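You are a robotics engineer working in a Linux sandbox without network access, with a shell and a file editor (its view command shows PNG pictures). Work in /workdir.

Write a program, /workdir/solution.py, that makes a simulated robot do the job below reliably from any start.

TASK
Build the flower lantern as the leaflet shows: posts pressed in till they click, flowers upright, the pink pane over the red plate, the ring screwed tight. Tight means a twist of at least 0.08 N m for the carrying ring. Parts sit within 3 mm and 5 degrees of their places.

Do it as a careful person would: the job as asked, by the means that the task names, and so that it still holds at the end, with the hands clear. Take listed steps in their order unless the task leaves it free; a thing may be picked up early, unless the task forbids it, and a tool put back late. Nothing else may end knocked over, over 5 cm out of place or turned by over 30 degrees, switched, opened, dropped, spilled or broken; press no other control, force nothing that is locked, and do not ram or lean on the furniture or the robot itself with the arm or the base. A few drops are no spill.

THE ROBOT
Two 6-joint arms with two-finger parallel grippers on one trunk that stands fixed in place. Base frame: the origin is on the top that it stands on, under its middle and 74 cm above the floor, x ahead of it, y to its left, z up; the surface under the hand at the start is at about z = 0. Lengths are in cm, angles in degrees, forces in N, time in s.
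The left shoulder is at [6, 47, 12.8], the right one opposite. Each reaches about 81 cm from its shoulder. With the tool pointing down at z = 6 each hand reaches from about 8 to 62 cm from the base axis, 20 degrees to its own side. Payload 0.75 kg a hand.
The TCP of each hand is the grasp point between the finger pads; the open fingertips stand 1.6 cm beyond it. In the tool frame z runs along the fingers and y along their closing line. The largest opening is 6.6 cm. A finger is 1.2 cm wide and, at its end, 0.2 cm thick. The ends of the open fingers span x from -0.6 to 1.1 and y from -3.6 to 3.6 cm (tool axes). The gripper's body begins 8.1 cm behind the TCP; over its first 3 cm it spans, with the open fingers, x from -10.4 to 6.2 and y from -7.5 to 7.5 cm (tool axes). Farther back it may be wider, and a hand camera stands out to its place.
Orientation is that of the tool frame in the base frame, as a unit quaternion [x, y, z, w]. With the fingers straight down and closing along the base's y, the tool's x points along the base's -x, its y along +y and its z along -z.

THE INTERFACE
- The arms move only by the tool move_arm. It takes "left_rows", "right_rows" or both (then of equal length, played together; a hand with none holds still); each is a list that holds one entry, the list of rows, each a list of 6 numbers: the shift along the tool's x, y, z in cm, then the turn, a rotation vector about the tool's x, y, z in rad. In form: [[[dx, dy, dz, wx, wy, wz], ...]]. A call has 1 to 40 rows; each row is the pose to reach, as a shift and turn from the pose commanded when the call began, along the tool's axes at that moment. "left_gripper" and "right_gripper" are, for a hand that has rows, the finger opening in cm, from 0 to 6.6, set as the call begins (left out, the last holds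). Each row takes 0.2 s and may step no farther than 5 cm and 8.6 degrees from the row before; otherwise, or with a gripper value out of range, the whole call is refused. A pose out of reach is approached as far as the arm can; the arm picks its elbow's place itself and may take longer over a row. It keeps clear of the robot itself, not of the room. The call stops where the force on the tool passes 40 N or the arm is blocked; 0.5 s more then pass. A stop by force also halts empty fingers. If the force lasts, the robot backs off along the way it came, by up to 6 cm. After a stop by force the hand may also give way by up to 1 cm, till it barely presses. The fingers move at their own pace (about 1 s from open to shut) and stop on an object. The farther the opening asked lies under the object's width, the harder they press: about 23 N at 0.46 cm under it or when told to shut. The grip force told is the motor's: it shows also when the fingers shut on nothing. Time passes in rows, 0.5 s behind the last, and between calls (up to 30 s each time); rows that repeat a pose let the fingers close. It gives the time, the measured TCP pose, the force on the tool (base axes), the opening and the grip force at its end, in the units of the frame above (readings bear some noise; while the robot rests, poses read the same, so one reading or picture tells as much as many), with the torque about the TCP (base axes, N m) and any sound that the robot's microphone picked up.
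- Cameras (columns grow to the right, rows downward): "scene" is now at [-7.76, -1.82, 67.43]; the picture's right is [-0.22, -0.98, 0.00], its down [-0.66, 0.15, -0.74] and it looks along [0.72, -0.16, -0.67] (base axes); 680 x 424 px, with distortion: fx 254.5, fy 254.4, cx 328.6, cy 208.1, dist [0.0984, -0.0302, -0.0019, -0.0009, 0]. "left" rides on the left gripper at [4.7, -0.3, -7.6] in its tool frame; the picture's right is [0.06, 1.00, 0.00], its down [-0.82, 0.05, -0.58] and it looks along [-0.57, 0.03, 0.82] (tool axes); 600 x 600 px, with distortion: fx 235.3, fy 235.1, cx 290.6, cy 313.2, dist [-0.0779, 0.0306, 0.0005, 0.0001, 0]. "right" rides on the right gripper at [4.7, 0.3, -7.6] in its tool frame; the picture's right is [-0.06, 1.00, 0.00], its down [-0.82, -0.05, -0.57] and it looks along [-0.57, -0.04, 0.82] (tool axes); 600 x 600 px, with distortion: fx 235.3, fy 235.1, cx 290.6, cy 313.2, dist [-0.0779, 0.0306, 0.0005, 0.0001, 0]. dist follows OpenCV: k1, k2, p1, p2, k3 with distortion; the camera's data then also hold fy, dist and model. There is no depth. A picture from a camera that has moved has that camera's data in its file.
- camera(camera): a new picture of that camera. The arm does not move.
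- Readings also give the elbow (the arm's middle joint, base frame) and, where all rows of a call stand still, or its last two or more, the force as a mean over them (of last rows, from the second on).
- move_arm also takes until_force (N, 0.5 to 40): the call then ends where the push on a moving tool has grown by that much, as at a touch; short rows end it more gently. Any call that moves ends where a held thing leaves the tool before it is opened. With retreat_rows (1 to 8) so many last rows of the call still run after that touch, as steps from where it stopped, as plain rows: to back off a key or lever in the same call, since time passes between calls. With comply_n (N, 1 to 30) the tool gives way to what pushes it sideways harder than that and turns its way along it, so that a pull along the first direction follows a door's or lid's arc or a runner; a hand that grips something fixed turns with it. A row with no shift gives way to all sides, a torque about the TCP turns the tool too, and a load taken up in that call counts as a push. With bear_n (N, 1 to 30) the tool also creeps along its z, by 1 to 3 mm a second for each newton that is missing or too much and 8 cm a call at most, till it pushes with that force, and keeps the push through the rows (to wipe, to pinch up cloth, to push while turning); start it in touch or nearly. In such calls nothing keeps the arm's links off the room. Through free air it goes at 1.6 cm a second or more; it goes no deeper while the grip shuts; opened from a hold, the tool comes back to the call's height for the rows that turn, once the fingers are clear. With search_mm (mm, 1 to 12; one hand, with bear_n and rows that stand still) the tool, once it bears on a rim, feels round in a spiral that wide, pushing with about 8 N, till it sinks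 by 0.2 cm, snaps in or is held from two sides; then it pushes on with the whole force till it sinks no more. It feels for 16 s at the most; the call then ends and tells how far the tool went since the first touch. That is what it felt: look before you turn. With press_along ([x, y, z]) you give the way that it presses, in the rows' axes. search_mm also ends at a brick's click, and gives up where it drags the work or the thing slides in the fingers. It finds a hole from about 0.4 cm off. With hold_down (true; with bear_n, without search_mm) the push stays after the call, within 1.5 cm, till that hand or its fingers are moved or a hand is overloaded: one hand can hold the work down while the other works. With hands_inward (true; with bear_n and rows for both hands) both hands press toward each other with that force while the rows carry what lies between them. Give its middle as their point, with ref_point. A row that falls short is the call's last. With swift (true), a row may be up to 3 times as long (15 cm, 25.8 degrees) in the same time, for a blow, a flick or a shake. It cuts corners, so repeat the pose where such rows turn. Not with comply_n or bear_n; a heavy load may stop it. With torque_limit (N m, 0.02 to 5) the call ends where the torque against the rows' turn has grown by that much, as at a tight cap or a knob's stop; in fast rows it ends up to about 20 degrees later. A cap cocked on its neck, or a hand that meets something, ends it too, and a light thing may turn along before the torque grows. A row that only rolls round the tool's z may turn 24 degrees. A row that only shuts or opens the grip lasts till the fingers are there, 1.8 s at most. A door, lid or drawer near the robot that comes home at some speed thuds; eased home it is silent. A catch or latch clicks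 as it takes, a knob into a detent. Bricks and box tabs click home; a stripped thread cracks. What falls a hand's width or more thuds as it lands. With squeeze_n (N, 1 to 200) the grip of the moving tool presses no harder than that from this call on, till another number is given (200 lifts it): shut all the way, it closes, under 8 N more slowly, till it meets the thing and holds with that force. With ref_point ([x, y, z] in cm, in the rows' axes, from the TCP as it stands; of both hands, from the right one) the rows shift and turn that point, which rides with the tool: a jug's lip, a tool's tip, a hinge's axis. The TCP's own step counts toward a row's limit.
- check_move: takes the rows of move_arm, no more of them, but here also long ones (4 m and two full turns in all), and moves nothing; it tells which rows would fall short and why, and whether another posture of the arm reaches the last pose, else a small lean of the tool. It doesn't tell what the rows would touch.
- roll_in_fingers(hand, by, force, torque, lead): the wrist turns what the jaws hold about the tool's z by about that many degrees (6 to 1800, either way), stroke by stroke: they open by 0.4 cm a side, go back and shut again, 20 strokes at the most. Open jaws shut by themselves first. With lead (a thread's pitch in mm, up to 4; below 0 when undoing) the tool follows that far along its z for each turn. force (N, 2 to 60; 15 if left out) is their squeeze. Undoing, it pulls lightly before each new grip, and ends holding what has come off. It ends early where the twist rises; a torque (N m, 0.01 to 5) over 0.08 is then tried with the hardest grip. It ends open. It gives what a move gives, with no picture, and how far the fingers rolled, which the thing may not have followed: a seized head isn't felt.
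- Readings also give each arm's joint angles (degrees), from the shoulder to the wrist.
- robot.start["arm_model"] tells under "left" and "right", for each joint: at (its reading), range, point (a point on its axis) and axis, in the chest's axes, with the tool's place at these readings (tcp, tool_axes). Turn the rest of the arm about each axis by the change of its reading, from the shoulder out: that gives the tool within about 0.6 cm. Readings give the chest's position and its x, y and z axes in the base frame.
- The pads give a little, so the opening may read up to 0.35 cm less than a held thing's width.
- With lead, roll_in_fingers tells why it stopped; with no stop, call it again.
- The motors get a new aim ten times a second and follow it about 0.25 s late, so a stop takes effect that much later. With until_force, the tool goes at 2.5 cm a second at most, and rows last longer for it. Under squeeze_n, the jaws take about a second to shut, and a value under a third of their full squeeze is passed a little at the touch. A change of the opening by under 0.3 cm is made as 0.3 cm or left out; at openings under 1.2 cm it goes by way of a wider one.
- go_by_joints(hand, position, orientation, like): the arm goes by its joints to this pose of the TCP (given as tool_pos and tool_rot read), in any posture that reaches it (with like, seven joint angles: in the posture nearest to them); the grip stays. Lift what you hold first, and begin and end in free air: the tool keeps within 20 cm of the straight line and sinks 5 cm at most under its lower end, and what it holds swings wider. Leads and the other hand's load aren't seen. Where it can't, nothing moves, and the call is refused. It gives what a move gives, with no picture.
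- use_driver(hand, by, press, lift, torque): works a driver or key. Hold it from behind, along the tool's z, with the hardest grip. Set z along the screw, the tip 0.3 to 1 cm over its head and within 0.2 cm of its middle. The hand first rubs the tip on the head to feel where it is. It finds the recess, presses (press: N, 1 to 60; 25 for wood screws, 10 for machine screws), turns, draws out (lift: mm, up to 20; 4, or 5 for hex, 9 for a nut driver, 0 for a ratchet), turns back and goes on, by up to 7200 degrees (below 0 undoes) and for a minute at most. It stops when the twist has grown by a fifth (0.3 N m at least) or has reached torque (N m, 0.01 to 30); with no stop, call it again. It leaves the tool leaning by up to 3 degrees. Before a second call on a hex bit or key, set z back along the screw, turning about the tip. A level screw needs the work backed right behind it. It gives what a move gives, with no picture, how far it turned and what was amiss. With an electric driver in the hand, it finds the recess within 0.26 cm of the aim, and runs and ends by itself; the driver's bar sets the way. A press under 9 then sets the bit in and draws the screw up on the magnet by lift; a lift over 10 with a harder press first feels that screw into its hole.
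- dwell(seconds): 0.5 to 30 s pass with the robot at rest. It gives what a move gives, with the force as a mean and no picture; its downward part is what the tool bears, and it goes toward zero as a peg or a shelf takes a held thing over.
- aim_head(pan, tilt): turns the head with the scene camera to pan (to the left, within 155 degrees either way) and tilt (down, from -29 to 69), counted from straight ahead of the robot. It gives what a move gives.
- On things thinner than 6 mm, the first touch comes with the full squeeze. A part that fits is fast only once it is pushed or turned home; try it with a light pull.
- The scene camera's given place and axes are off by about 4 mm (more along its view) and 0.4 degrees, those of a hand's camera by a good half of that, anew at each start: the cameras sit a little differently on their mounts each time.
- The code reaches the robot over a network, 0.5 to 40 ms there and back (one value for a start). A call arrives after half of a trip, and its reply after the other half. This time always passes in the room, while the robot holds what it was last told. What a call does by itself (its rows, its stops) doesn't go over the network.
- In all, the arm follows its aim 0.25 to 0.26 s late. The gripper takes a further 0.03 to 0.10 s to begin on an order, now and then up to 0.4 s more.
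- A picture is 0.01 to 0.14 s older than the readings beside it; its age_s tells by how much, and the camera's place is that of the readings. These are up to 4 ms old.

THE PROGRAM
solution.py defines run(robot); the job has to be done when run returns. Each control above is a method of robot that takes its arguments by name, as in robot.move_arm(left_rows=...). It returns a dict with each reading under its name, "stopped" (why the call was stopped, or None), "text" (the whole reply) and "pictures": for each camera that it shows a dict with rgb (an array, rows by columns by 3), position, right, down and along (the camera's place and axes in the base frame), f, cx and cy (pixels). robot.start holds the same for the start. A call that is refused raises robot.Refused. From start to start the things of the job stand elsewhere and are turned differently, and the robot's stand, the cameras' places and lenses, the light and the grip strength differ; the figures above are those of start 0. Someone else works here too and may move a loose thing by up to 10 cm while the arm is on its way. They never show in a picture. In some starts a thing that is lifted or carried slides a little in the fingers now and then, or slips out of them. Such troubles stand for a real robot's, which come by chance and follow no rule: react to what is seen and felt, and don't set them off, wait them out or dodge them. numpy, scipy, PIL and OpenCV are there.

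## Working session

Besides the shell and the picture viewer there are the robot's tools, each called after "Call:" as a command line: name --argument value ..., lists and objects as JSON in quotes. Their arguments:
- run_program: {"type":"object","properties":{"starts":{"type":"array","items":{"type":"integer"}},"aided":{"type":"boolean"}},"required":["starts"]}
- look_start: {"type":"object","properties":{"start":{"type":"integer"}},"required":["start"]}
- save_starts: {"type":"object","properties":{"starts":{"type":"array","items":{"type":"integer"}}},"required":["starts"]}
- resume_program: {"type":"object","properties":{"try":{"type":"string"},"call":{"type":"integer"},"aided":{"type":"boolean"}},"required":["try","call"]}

Start 0 reads:
clock: 0.0
left_tool_pos: [34.58, 6.36, 21.76]
left_tool_rot: [0.003, 1.0, 0.006, -0.006]
left_contact_force: [0.8, -0.8, 0.0]
left_wrist_torque: [0.04, 0.0, -0.01]
left_finger_gap: 6.59
left_finger_force: 0.0
left_joint angles: [54.8, 31.4, 0.0, 46.2, 0.2, 103.4, 54.4]
left_elbow: [18.02, 30.08, 35.3]
right_tool_pos: [36.36, -29.5, 24.29]
right_tool_rot: [-0.001, 1.0, -0.004, -0.005]
right_contact_force: [0.4, 0.0, 0.8]
right_wrist_torque: [-0.01, 0.02, -0.03]
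right_finger_gap: 6.59
right_finger_force: 0.0
right_joint angles: [30.0, -1.1, 0.0, 88.6, 0.0, 93.3, 29.9]
right_elbow: [10.59, -44.3, 42.9]
chest position: [-0.01, -0.01, 12.81]
chest axes: [[1.0, -0.0004, 0.0], [0.0004, 1.0, 0.0], [0.0, 0.0, 1.0]]
head pan, tilt: [-12.5, 42.2]
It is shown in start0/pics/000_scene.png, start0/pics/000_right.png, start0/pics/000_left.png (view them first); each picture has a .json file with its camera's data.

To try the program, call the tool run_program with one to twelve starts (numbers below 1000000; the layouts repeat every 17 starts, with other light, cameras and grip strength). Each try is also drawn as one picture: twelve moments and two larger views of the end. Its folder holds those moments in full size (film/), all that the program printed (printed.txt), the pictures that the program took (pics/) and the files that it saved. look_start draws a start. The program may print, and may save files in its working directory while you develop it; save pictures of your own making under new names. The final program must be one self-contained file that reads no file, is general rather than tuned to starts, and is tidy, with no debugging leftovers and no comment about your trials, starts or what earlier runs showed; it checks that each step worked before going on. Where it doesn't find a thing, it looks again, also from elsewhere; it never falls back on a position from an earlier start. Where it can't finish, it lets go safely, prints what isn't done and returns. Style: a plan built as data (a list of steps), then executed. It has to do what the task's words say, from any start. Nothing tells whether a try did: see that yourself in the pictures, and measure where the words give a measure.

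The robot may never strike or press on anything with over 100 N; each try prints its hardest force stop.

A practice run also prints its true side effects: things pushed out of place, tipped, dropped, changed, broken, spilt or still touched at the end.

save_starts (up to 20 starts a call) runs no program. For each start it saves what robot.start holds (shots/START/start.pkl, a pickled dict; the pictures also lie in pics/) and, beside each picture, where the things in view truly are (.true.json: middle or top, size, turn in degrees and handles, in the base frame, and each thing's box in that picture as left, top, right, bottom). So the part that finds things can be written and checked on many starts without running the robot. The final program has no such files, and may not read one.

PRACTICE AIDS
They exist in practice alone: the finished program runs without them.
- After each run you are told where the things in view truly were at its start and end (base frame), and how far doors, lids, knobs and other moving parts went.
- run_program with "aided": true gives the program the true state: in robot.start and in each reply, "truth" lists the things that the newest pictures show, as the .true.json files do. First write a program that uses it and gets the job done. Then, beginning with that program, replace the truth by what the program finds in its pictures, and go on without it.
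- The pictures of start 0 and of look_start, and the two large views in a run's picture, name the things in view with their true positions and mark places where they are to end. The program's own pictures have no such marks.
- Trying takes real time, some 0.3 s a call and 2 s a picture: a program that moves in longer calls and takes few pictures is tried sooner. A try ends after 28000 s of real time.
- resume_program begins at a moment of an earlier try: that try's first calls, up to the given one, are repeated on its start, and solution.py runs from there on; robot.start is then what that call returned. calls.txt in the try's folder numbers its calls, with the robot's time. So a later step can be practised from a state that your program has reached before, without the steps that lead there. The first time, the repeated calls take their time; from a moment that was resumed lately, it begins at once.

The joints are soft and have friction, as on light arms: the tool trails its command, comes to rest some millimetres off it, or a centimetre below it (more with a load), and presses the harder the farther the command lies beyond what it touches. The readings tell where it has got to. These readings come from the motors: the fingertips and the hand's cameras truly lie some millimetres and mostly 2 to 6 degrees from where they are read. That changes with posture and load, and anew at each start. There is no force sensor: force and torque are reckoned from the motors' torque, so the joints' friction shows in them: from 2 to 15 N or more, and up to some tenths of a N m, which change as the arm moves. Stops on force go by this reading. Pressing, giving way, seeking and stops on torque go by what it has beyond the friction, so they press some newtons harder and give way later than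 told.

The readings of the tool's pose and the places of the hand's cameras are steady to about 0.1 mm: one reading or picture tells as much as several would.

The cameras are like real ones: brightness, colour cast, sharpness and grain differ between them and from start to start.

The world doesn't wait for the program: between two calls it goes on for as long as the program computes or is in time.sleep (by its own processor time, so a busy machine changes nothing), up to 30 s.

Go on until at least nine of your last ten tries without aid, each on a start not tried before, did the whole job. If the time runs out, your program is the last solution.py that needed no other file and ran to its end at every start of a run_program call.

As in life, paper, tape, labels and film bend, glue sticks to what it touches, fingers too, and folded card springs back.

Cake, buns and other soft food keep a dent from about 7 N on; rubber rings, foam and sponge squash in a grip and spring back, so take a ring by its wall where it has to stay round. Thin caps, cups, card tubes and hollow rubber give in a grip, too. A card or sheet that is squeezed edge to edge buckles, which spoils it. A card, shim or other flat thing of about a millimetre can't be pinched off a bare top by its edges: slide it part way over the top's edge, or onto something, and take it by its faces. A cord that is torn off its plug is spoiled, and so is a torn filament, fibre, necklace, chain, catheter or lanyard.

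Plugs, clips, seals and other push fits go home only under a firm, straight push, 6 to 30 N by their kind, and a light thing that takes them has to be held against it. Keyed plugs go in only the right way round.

```bash
cd /workdir; ls -laR . | head -50; nproc; free -g; python3 -V; python3 -c "import cv2, numpy, scipy; print(cv2.__version__, numpy.__version__, scipy.__version__)"; cat start0/pics/*.json
```

```text
.:
total 16
drwxr-xr-x  4 agent agent 4096 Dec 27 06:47 .
drwxr-xr-x 22 root  root  4096 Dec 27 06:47 ..
drwxr-xr-x  2 agent agent 4096 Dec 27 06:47 pics
drwxr-xr-x  3 agent agent 4096 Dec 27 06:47 start0

./pics:
total 8
drwxr-xr-x 2 agent agent 4096 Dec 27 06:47 .
drwxr-xr-x 4 agent agent 4096 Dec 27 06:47 ..

./start0:
total 12
drwxr-xr-x 3 agent agent 4096 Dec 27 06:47 .
drwxr-xr-x 4 agent agent 4096 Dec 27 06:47 ..
drwxr-xr-x 2 agent agent 4096 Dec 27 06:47 pics

./start0/pics:
total 1352
drwxr-xr-x 2 agent agent   4096 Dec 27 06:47 .
drwxr-xr-x 3 agent agent   4096 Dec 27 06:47 ..
-rw-r--r-- 1 agent agent    270 Jan  1  1970 000_left.json
-rw-r--r-- 1 agent agent 470976 Jan  1  1970 000_left.png
-rw-r--r-- 1 agent agent    276 Jan  1  1970 000_right.json
-rw-r--r-- 1 agent agent 418002 Jan  1  1970 000_right.png
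-rw-r--r-- 1 agent agent    273 Jan  1  1970 000_scene.json
-rw-r--r-- 1 agent agent 467539 Jan  1  1970 000_scene.png
2
               total        used        free      shared  buff/cache   available
Mem:               3           0           3           0           0           3
Swap:              0           0           0
Python 3.13.15
4.12.0 2.3.5 1.16.1
{"position": [29.96, 6.09, 29.33], "right": [-0.0514, 0.9986, 0.014], "down": [0.824, 0.0345, 0.5655], "along": [0.5642, 0.0406, -0.8246], "f": 235.3, "cx": 290.6, "cy": 313.2, "fy": 235.1, "dist": [-0.0779, 0.0306, 0.0005, 0.0001, 0], "model": "radial", "age_s": 0.016}{"position": [31.69, -29.04, 31.81], "right": [0.0603, 0.9982, -0.0074], "down": [0.8227, -0.0454, 0.5668], "along": [0.5654, -0.0403, -0.8239], "f": 235.3, "cx": 290.6, "cy": 313.2, "fy": 235.1, "dist": [-0.0779, 0.0306, 0.0005, 0.0001, 0], "model": "radial", "age_s": 0.028}{"position": [-7.76, -1.82, 67.43], "right": [-0.216, -0.9764, 0.0], "down": [-0.6558, 0.1451, -0.7408], "along": [0.7233, -0.16, -0.6717], "f": 254.5, "cx": 328.6, "cy": 208.1, "fy": 254.4, "dist": [0.0984, -0.0302, -0.0019, -0.0009, 0], "model": "radial", "age_s": 0.034}
```

View /workdir/start0/pics/000_scene.png

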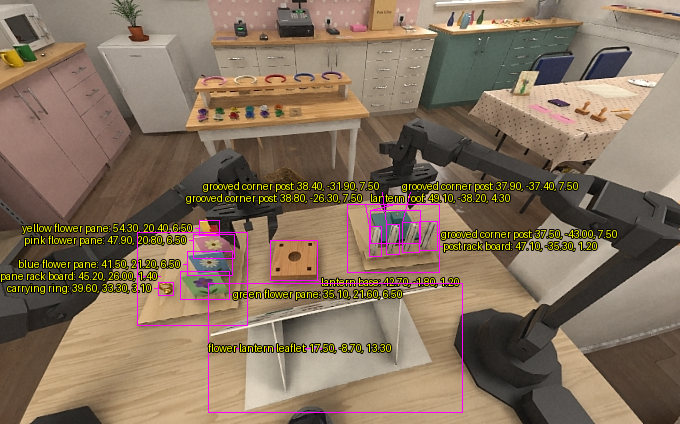

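View /workdir/start0/pics/000_right.png

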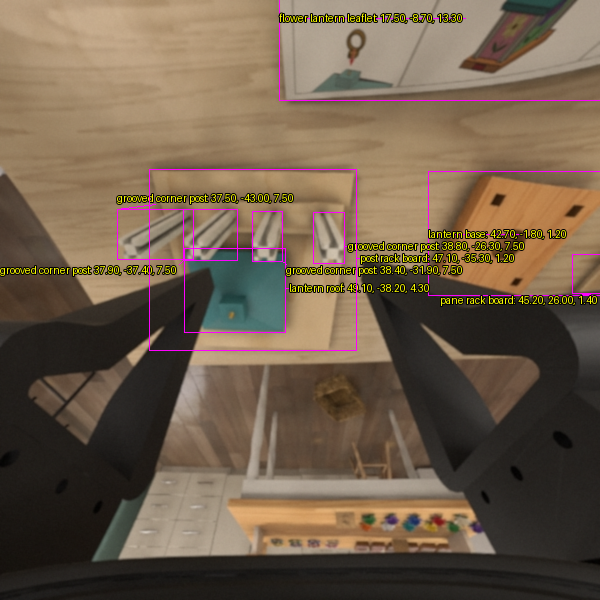

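View /workdir/start0/pics/000_left.png

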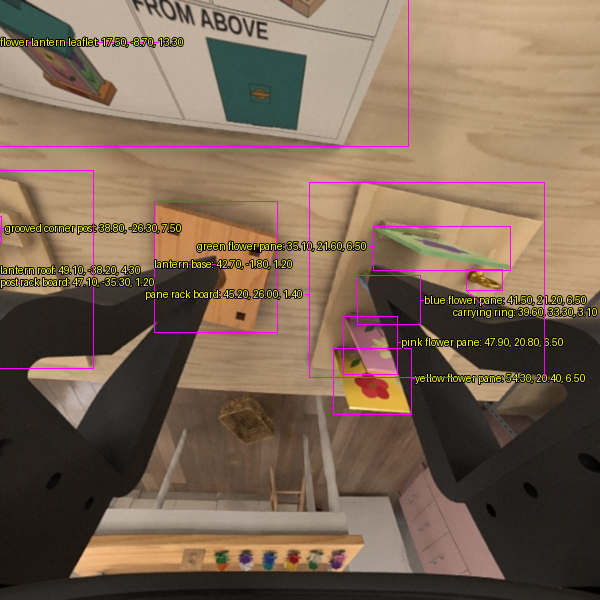

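Call:
save_starts --starts '[0,1,2,3,4,5,6,7,8,9,10,11,12,13,14,15,16]'

```text
shots/0: start.pkl, pics/000_scene.true.json, pics/000_right.true.json, pics/000_left.true.json
shots/1: start.pkl, pics/000_scene.true.json, pics/000_right.true.json, pics/000_left.true.json
shots/2: start.pkl, pics/000_scene.true.json, pics/000_right.true.json, pics/000_left.true.json
shots/3: start.pkl, pics/000_scene.true.json, pics/000_right.true.json, pics/000_left.true.json
shots/4: start.pkl, pics/000_scene.true.json, pics/000_right.true.json, pics/000_left.true.json
shots/5: start.pkl, pics/000_scene.true.json, pics/000_right.true.json, pics/000_left.true.json
shots/6: start.pkl, pics/000_scene.true.json, pics/000_right.true.json, pics/000_left.true.json
shots/7: start.pkl, pics/000_scene.true.json, pics/000_right.true.json, pics/000_left.true.json
shots/8: start.pkl, pics/000_scene.true.json, pics/000_right.true.json, pics/000_left.true.json
shots/9: start.pkl, pics/000_scene.true.json, pics/000_right.true.json, pics/000_left.true.json
shots/10: start.pkl, pics/000_scene.true.json, pics/000_right.true.json, pics/000_left.true.json
shots/11: start.pkl, pics/000_scene.true.json, pics/000_right.true.json, pics/000_left.true.json
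shots/12: start.pkl, pics/000_scene.true.json, pics/000_right.true.json, pics/000_left.true.json
shots/13: start.pkl, pics/000_scene.true.json, pics/000_right.true.json, pics/000_left.true.json
shots/14: start.pkl, pics/000_scene.true.json, pics/000_right.true.json, pics/000_left.true.json
shots/15: start.pkl, pics/000_scene.true.json, pics/000_right.true.json, pics/000_left.true.json
shots/16: start.pkl, pics/000_scene.true.json, pics/000_right.true.json, pics/000_left.true.json
```

```bash
cd /workdir; ls shots/0 shots/0/pics; cat shots/0/pics/000_scene.true.json; python3 -c "
import pickle
s=pickle.load(open('shots/0/start.pkl','rb'))
for k,v in s.items():
    if k=='pictures':
        for c,p in v.items(): print(c,{a:(b if a!='rgb' else b.shape) for a,b in p.items()})
    else: print(k,':',v)
"
```

```text
shots/0:
pics
start.pkl

shots/0/pics:
000_left.json
000_left.png
000_left.true.json
000_right.json
000_right.png
000_right.true.json
000_scene.json
000_scene.png
000_scene.true.json
{"time_s": 0.0, "things": [{"name": "lantern base", "centre": [42.7, -1.8, 1.2], "size": [13.6, 13.8, 2.4], "yaw": 169.0, "tilt": 0, "foot_top_z": [0.0, 2.4], "box": [270, 240, 317, 280]}, {"name": "blue flower pane", "centre": [41.5, 21.2, 6.5], "size": [8.4, 0.4, 11.2], "yaw": 86.0, "tilt": 2, "foot_top_z": [0.9, 12.1], "box": [187, 251, 232, 275]}, {"name": "yellow flower pane", "centre": [54.3, 20.4, 6.5], "size": [8.4, 0.4, 11.2], "yaw": 86.0, "tilt": 2, "foot_top_z": [0.9, 12.1], "box": [199, 220, 219, 235]}, {"name": "green flower pane", "centre": [35.1, 21.6, 6.5], "size": [8.4, 0.4, 11.2], "yaw": 86.0, "tilt": 2, "foot_top_z": [0.9, 12.1], "box": [180, 271, 229, 299]}, {"name": "pink flower pane", "centre": [47.9, 20.8, 6.5], "size": [8.4, 0.4, 11.2], "yaw": 86.0, "tilt": 2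, "foot_top_z": [0.9, 12.1], "box": [193, 234, 234, 258]}, {"name": "lantern roof", "centre": [49.1, -38.2, 4.3], "size": [13.6, 13.6, 6.7], "yaw": 85.0, "tilt": 0, "foot_top_z": [0.9, 7.6], "box": [370, 210, 420, 243]}, {"name": "grooved corner post", "centre": [37.5, -43.0, 7.5], "size": [1.8, 1.8, 12.7], "yaw": 86.0, "tilt": 0, "foot_top_z": [1.1, 13.8], "box": [419, 221, 437, 250]}, {"name": "grooved corner post", "centre": [37.9, -37.4, 7.5], "size": [1.8, 1.8, 12.7], "yaw": 86.0, "tilt": 0, "foot_top_z": [1.1, 13.8], "box": [402, 222, 419, 252]}, {"name": "grooved corner post", "centre": [38.4, -31.9, 7.5], "size": [1.8, 1.8, 12.7], "yaw": 86.0, "tilt": 0, "foot_top_z": [1.1, 13.8], "box": [386, 224, 399, 254]}, {"name": "grooved corner post", "centre": [38.8, -26.3, 7.5], "size": [1.8, 1.8, 12.7], "yaw": 86.0, "tilt": 0, "foot_top_z": [1.1, 13.8], "box": [369, 226, 381, 256]}, {"name": "carrying ring", "centre": [39.6, 33.3, 3.1], "size": [3.6, 1.8, 4.3], "yaw": 86.0, "tilt": 0, "foot_top_z": [0.9, 5.2], "box": [158, 282, 173, 295]}, {"name": "post rack board", "centre": [47.1, -35.3, 1.2], "size": [24.0, 28.0, 2.3], "yaw": 86.0, "tilt": 0, "foot_top_z": [0.0, 2.3], "box": [347, 204, 439, 272]}, {"name": "flower lantern leaflet", "centre": [17.5, -8.7, 13.3], "size": [42.0, 19.3, 26.5], "yaw": 90.0, "tilt": 0, "foot_top_z": [0.0, 26.5], "box": [208, 283, 462, 412]}, {"name": "pane rack board", "centre": [45.2, 26.0, 1.4], "size": [24.0, 28.0, 2.7], "yaw": 86.0, "tilt": 0, "foot_top_z": [0.0, 2.7], "box": [137, 232, 247, 325]}]}stopped : None
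text : clock: 0.0
left_tool_pos: [34.58, 6.36, 21.76]
left_tool_rot: [0.003, 1.0, 0.006, -0.006]
left_contact_force: [0.8, -0.8, 0.0]
left_wrist_torque: [0.04, 0.0, -0.01]
left_finger_gap: 6.59
left_finger_force: 0.0
left_joint angles: [54.8, 31.4, 0.0, 46.2, 0.2, 103.4, 54.4]
left_elbow: [18.02, 30.08, 35.3]
right_tool_pos: [36.36, -29.5, 24.29]
right_tool_rot: [-0.001, 1.0, -0.004, -0.005]
right_contact_force: [0.4, 0.0, 0.8]
right_wrist_torque: [-0.01, 0.02, -0.03]
right_finger_gap: 6.59
right_finger_force: 0.0
right_joint angles: [30.0, -1.1, 0.0, 88.6, 0.0, 93.3, 29.9]
right_elbow: [10.59, -44.3, 42.9]
chest position: [-0.01, -0.01, 12.81]
chest axes: [[1.0, -0.0004, 0.0], [0.0004, 1.0, 0.0], [0.0, 0.0, 1.0]]
head pan, tilt: [-12.5, 42.2]
clock : 0.0
left_tool_pos : [34.58, 6.36, 21.76]
left_tool_rot : [0.003, 1.0, 0.006, -0.006]
left_contact_force : [0.8, -0.8, 0.0]
left_wrist_torque : [0.04, 0.0, -0.01]
left_finger_gap : 6.59
left_finger_force : 0.0
left_joint angles : [54.8, 31.4, 0.0, 46.2, 0.2, 103.4, 54.4]
left_elbow : [18.02, 30.08, 35.3]
right_tool_pos : [36.36, -29.5, 24.29]
right_tool_rot : [-0.001, 1.0, -0.004, -0.005]
right_contact_force : [0.4, 0.0, 0.8]
right_wrist_torque : [-0.01, 0.02, -0.03]
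right_finger_gap : 6.59
right_finger_force : 0.0
right_joint angles : [30.0, -1.1, 0.0, 88.6, 0.0, 93.3, 29.9]
right_elbow : [10.59, -44.3, 42.9]
chest position : [-0.01, -0.01, 12.81]
chest axes : [[1.0, -0.0004, 0.0], [0.0004, 1.0, 0.0], [0.0, 0.0, 1.0]]
head pan, tilt : [-12.5, 42.2]
scene {'position': array([-7.76, -1.82, 67.43]), 'right': array([-0.216 , -0.9764,  0.    ]), 'down': array([-0.6558,  0.1451, -0.7408]), 'along': array([ 0.7233, -0.16  , -0.6717]), 'f': 254.5, 'cx': 328.6, 'cy': 208.1, 'fy': 254.4, 'dist': array([ 0.0984, -0.0302, -0.0019, -0.0009,  0.    ]), 'model': 'radial', 'age_s': 0.034, 'rgb': (424, 680, 3)}
right {'position': array([ 31.69, -29.04,  31.81]), 'right': array([ 0.0603,  0.9982, -0.0074]), 'down': array([ 0.8227, -0.0454,  0.5668]), 'along': array([ 0.5654, -0.0403, -0.8239]), 'f': 235.3, 'cx': 290.6, 'cy': 313.2, 'fy': 235.1, 'dist': array([-0.0779,  0.0306,  0.0005,  0.0001,  0.    ]), 'model': 'radial', 'age_s': 0.028, 'rgb': (600, 600, 3)}
left {'position': array([29.96,  6.09, 29.33]), 'right': array([-0.0514,  0.9986,  0.014 ]), 'down': array([0.824 , 0.0345, 0.5655]), 'along': array([ 0.5642,  0.0406, -0.8246]), 'f': 235.3, 'cx': 290.6, 'cy': 313.2, 'fy': 235.1, 'dist': array([-0.0779,  0.0306,  0.0005,  0.0001,  0.    ]), 'model': 'radial', 'age_s': 0.016, 'rgb': (600, 600, 3)}
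arm_model : {'left': {'at': [54.81, 31.41, 0.0, 46.24, 0.18, 103.36, 54.43], 'range': [[-175.0, 175.0], [-104.0, 70.0], [0.0, 0.0], [2.0, 178.0], [-175.0, 175.0], [-105.0, 126.0], [-175.0, 175.0]], 'point': [[6.0, 47.0, -4.8], [6.0, 47.0, 0.0], [6.0, 47.0, 0.0], [17.94, 30.07, 22.5], [29.2, 14.1, 26.78], [34.83, 6.12, 28.92], [34.7, 6.25, 18.44]], 'axis': [[0.0, 0.0, -1.0], [0.8172, 0.5763, 0.0], [0.0, 0.0, 0.0], [0.8172, 0.5763, 0.0], [-0.563, 0.7983, -0.2138], [0.8176, 0.5758, -0.0031], [0.0127, -0.0126, 0.9998]], 'slides': [False, False, False, False, False, False, False], 'tcp': [34.59, 6.37, 8.95], 'tool_axes': [[-0.9999, 0.0063, 0.012], [0.0065, 0.9999, 0.0126], [-0.0119, 0.0126, -0.9998]]}, 'right': {'at': [30.01, -1.14, 0.0, 88.57, -0.05, 93.34, 29.87], 'range': [[-175.0, 175.0], [-104.0, 70.0], [0.0, 0.0], [2.0, 178.0], [-175.0, 175.0], [-105.0, 126.0], [-175.0, 175.0]], 'point': [[6.0, -47.0, -4.8], [6.0, -47.0, 0.0], [6.0, -47.0, 0.0], [10.64, -44.32, 30.12], [27.94, -34.33, 31.01], [36.59, -29.33, 31.46], [36.47, -29.41, 20.98]], 'axis': [[0.0, 0.0, 1.0], [-0.5001, 0.866, 0.0], [0.0, 0.0, 0.0], [-0.5001, 0.866, 0.0], [0.8651, 0.4996, 0.0447], [-0.5001, 0.866, -0.0008], [-0.0113, -0.0075, -0.9999]], 'slides': [False, False, False, False, False, False, False], 'tcp': [36.38, -29.48, 11.48], 'tool_axes': [[-0.9999, -0.0016, 0.0105], [-0.0016, 1.0, -0.0075], [-0.0105, -0.0075, -0.9999]]}}
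```

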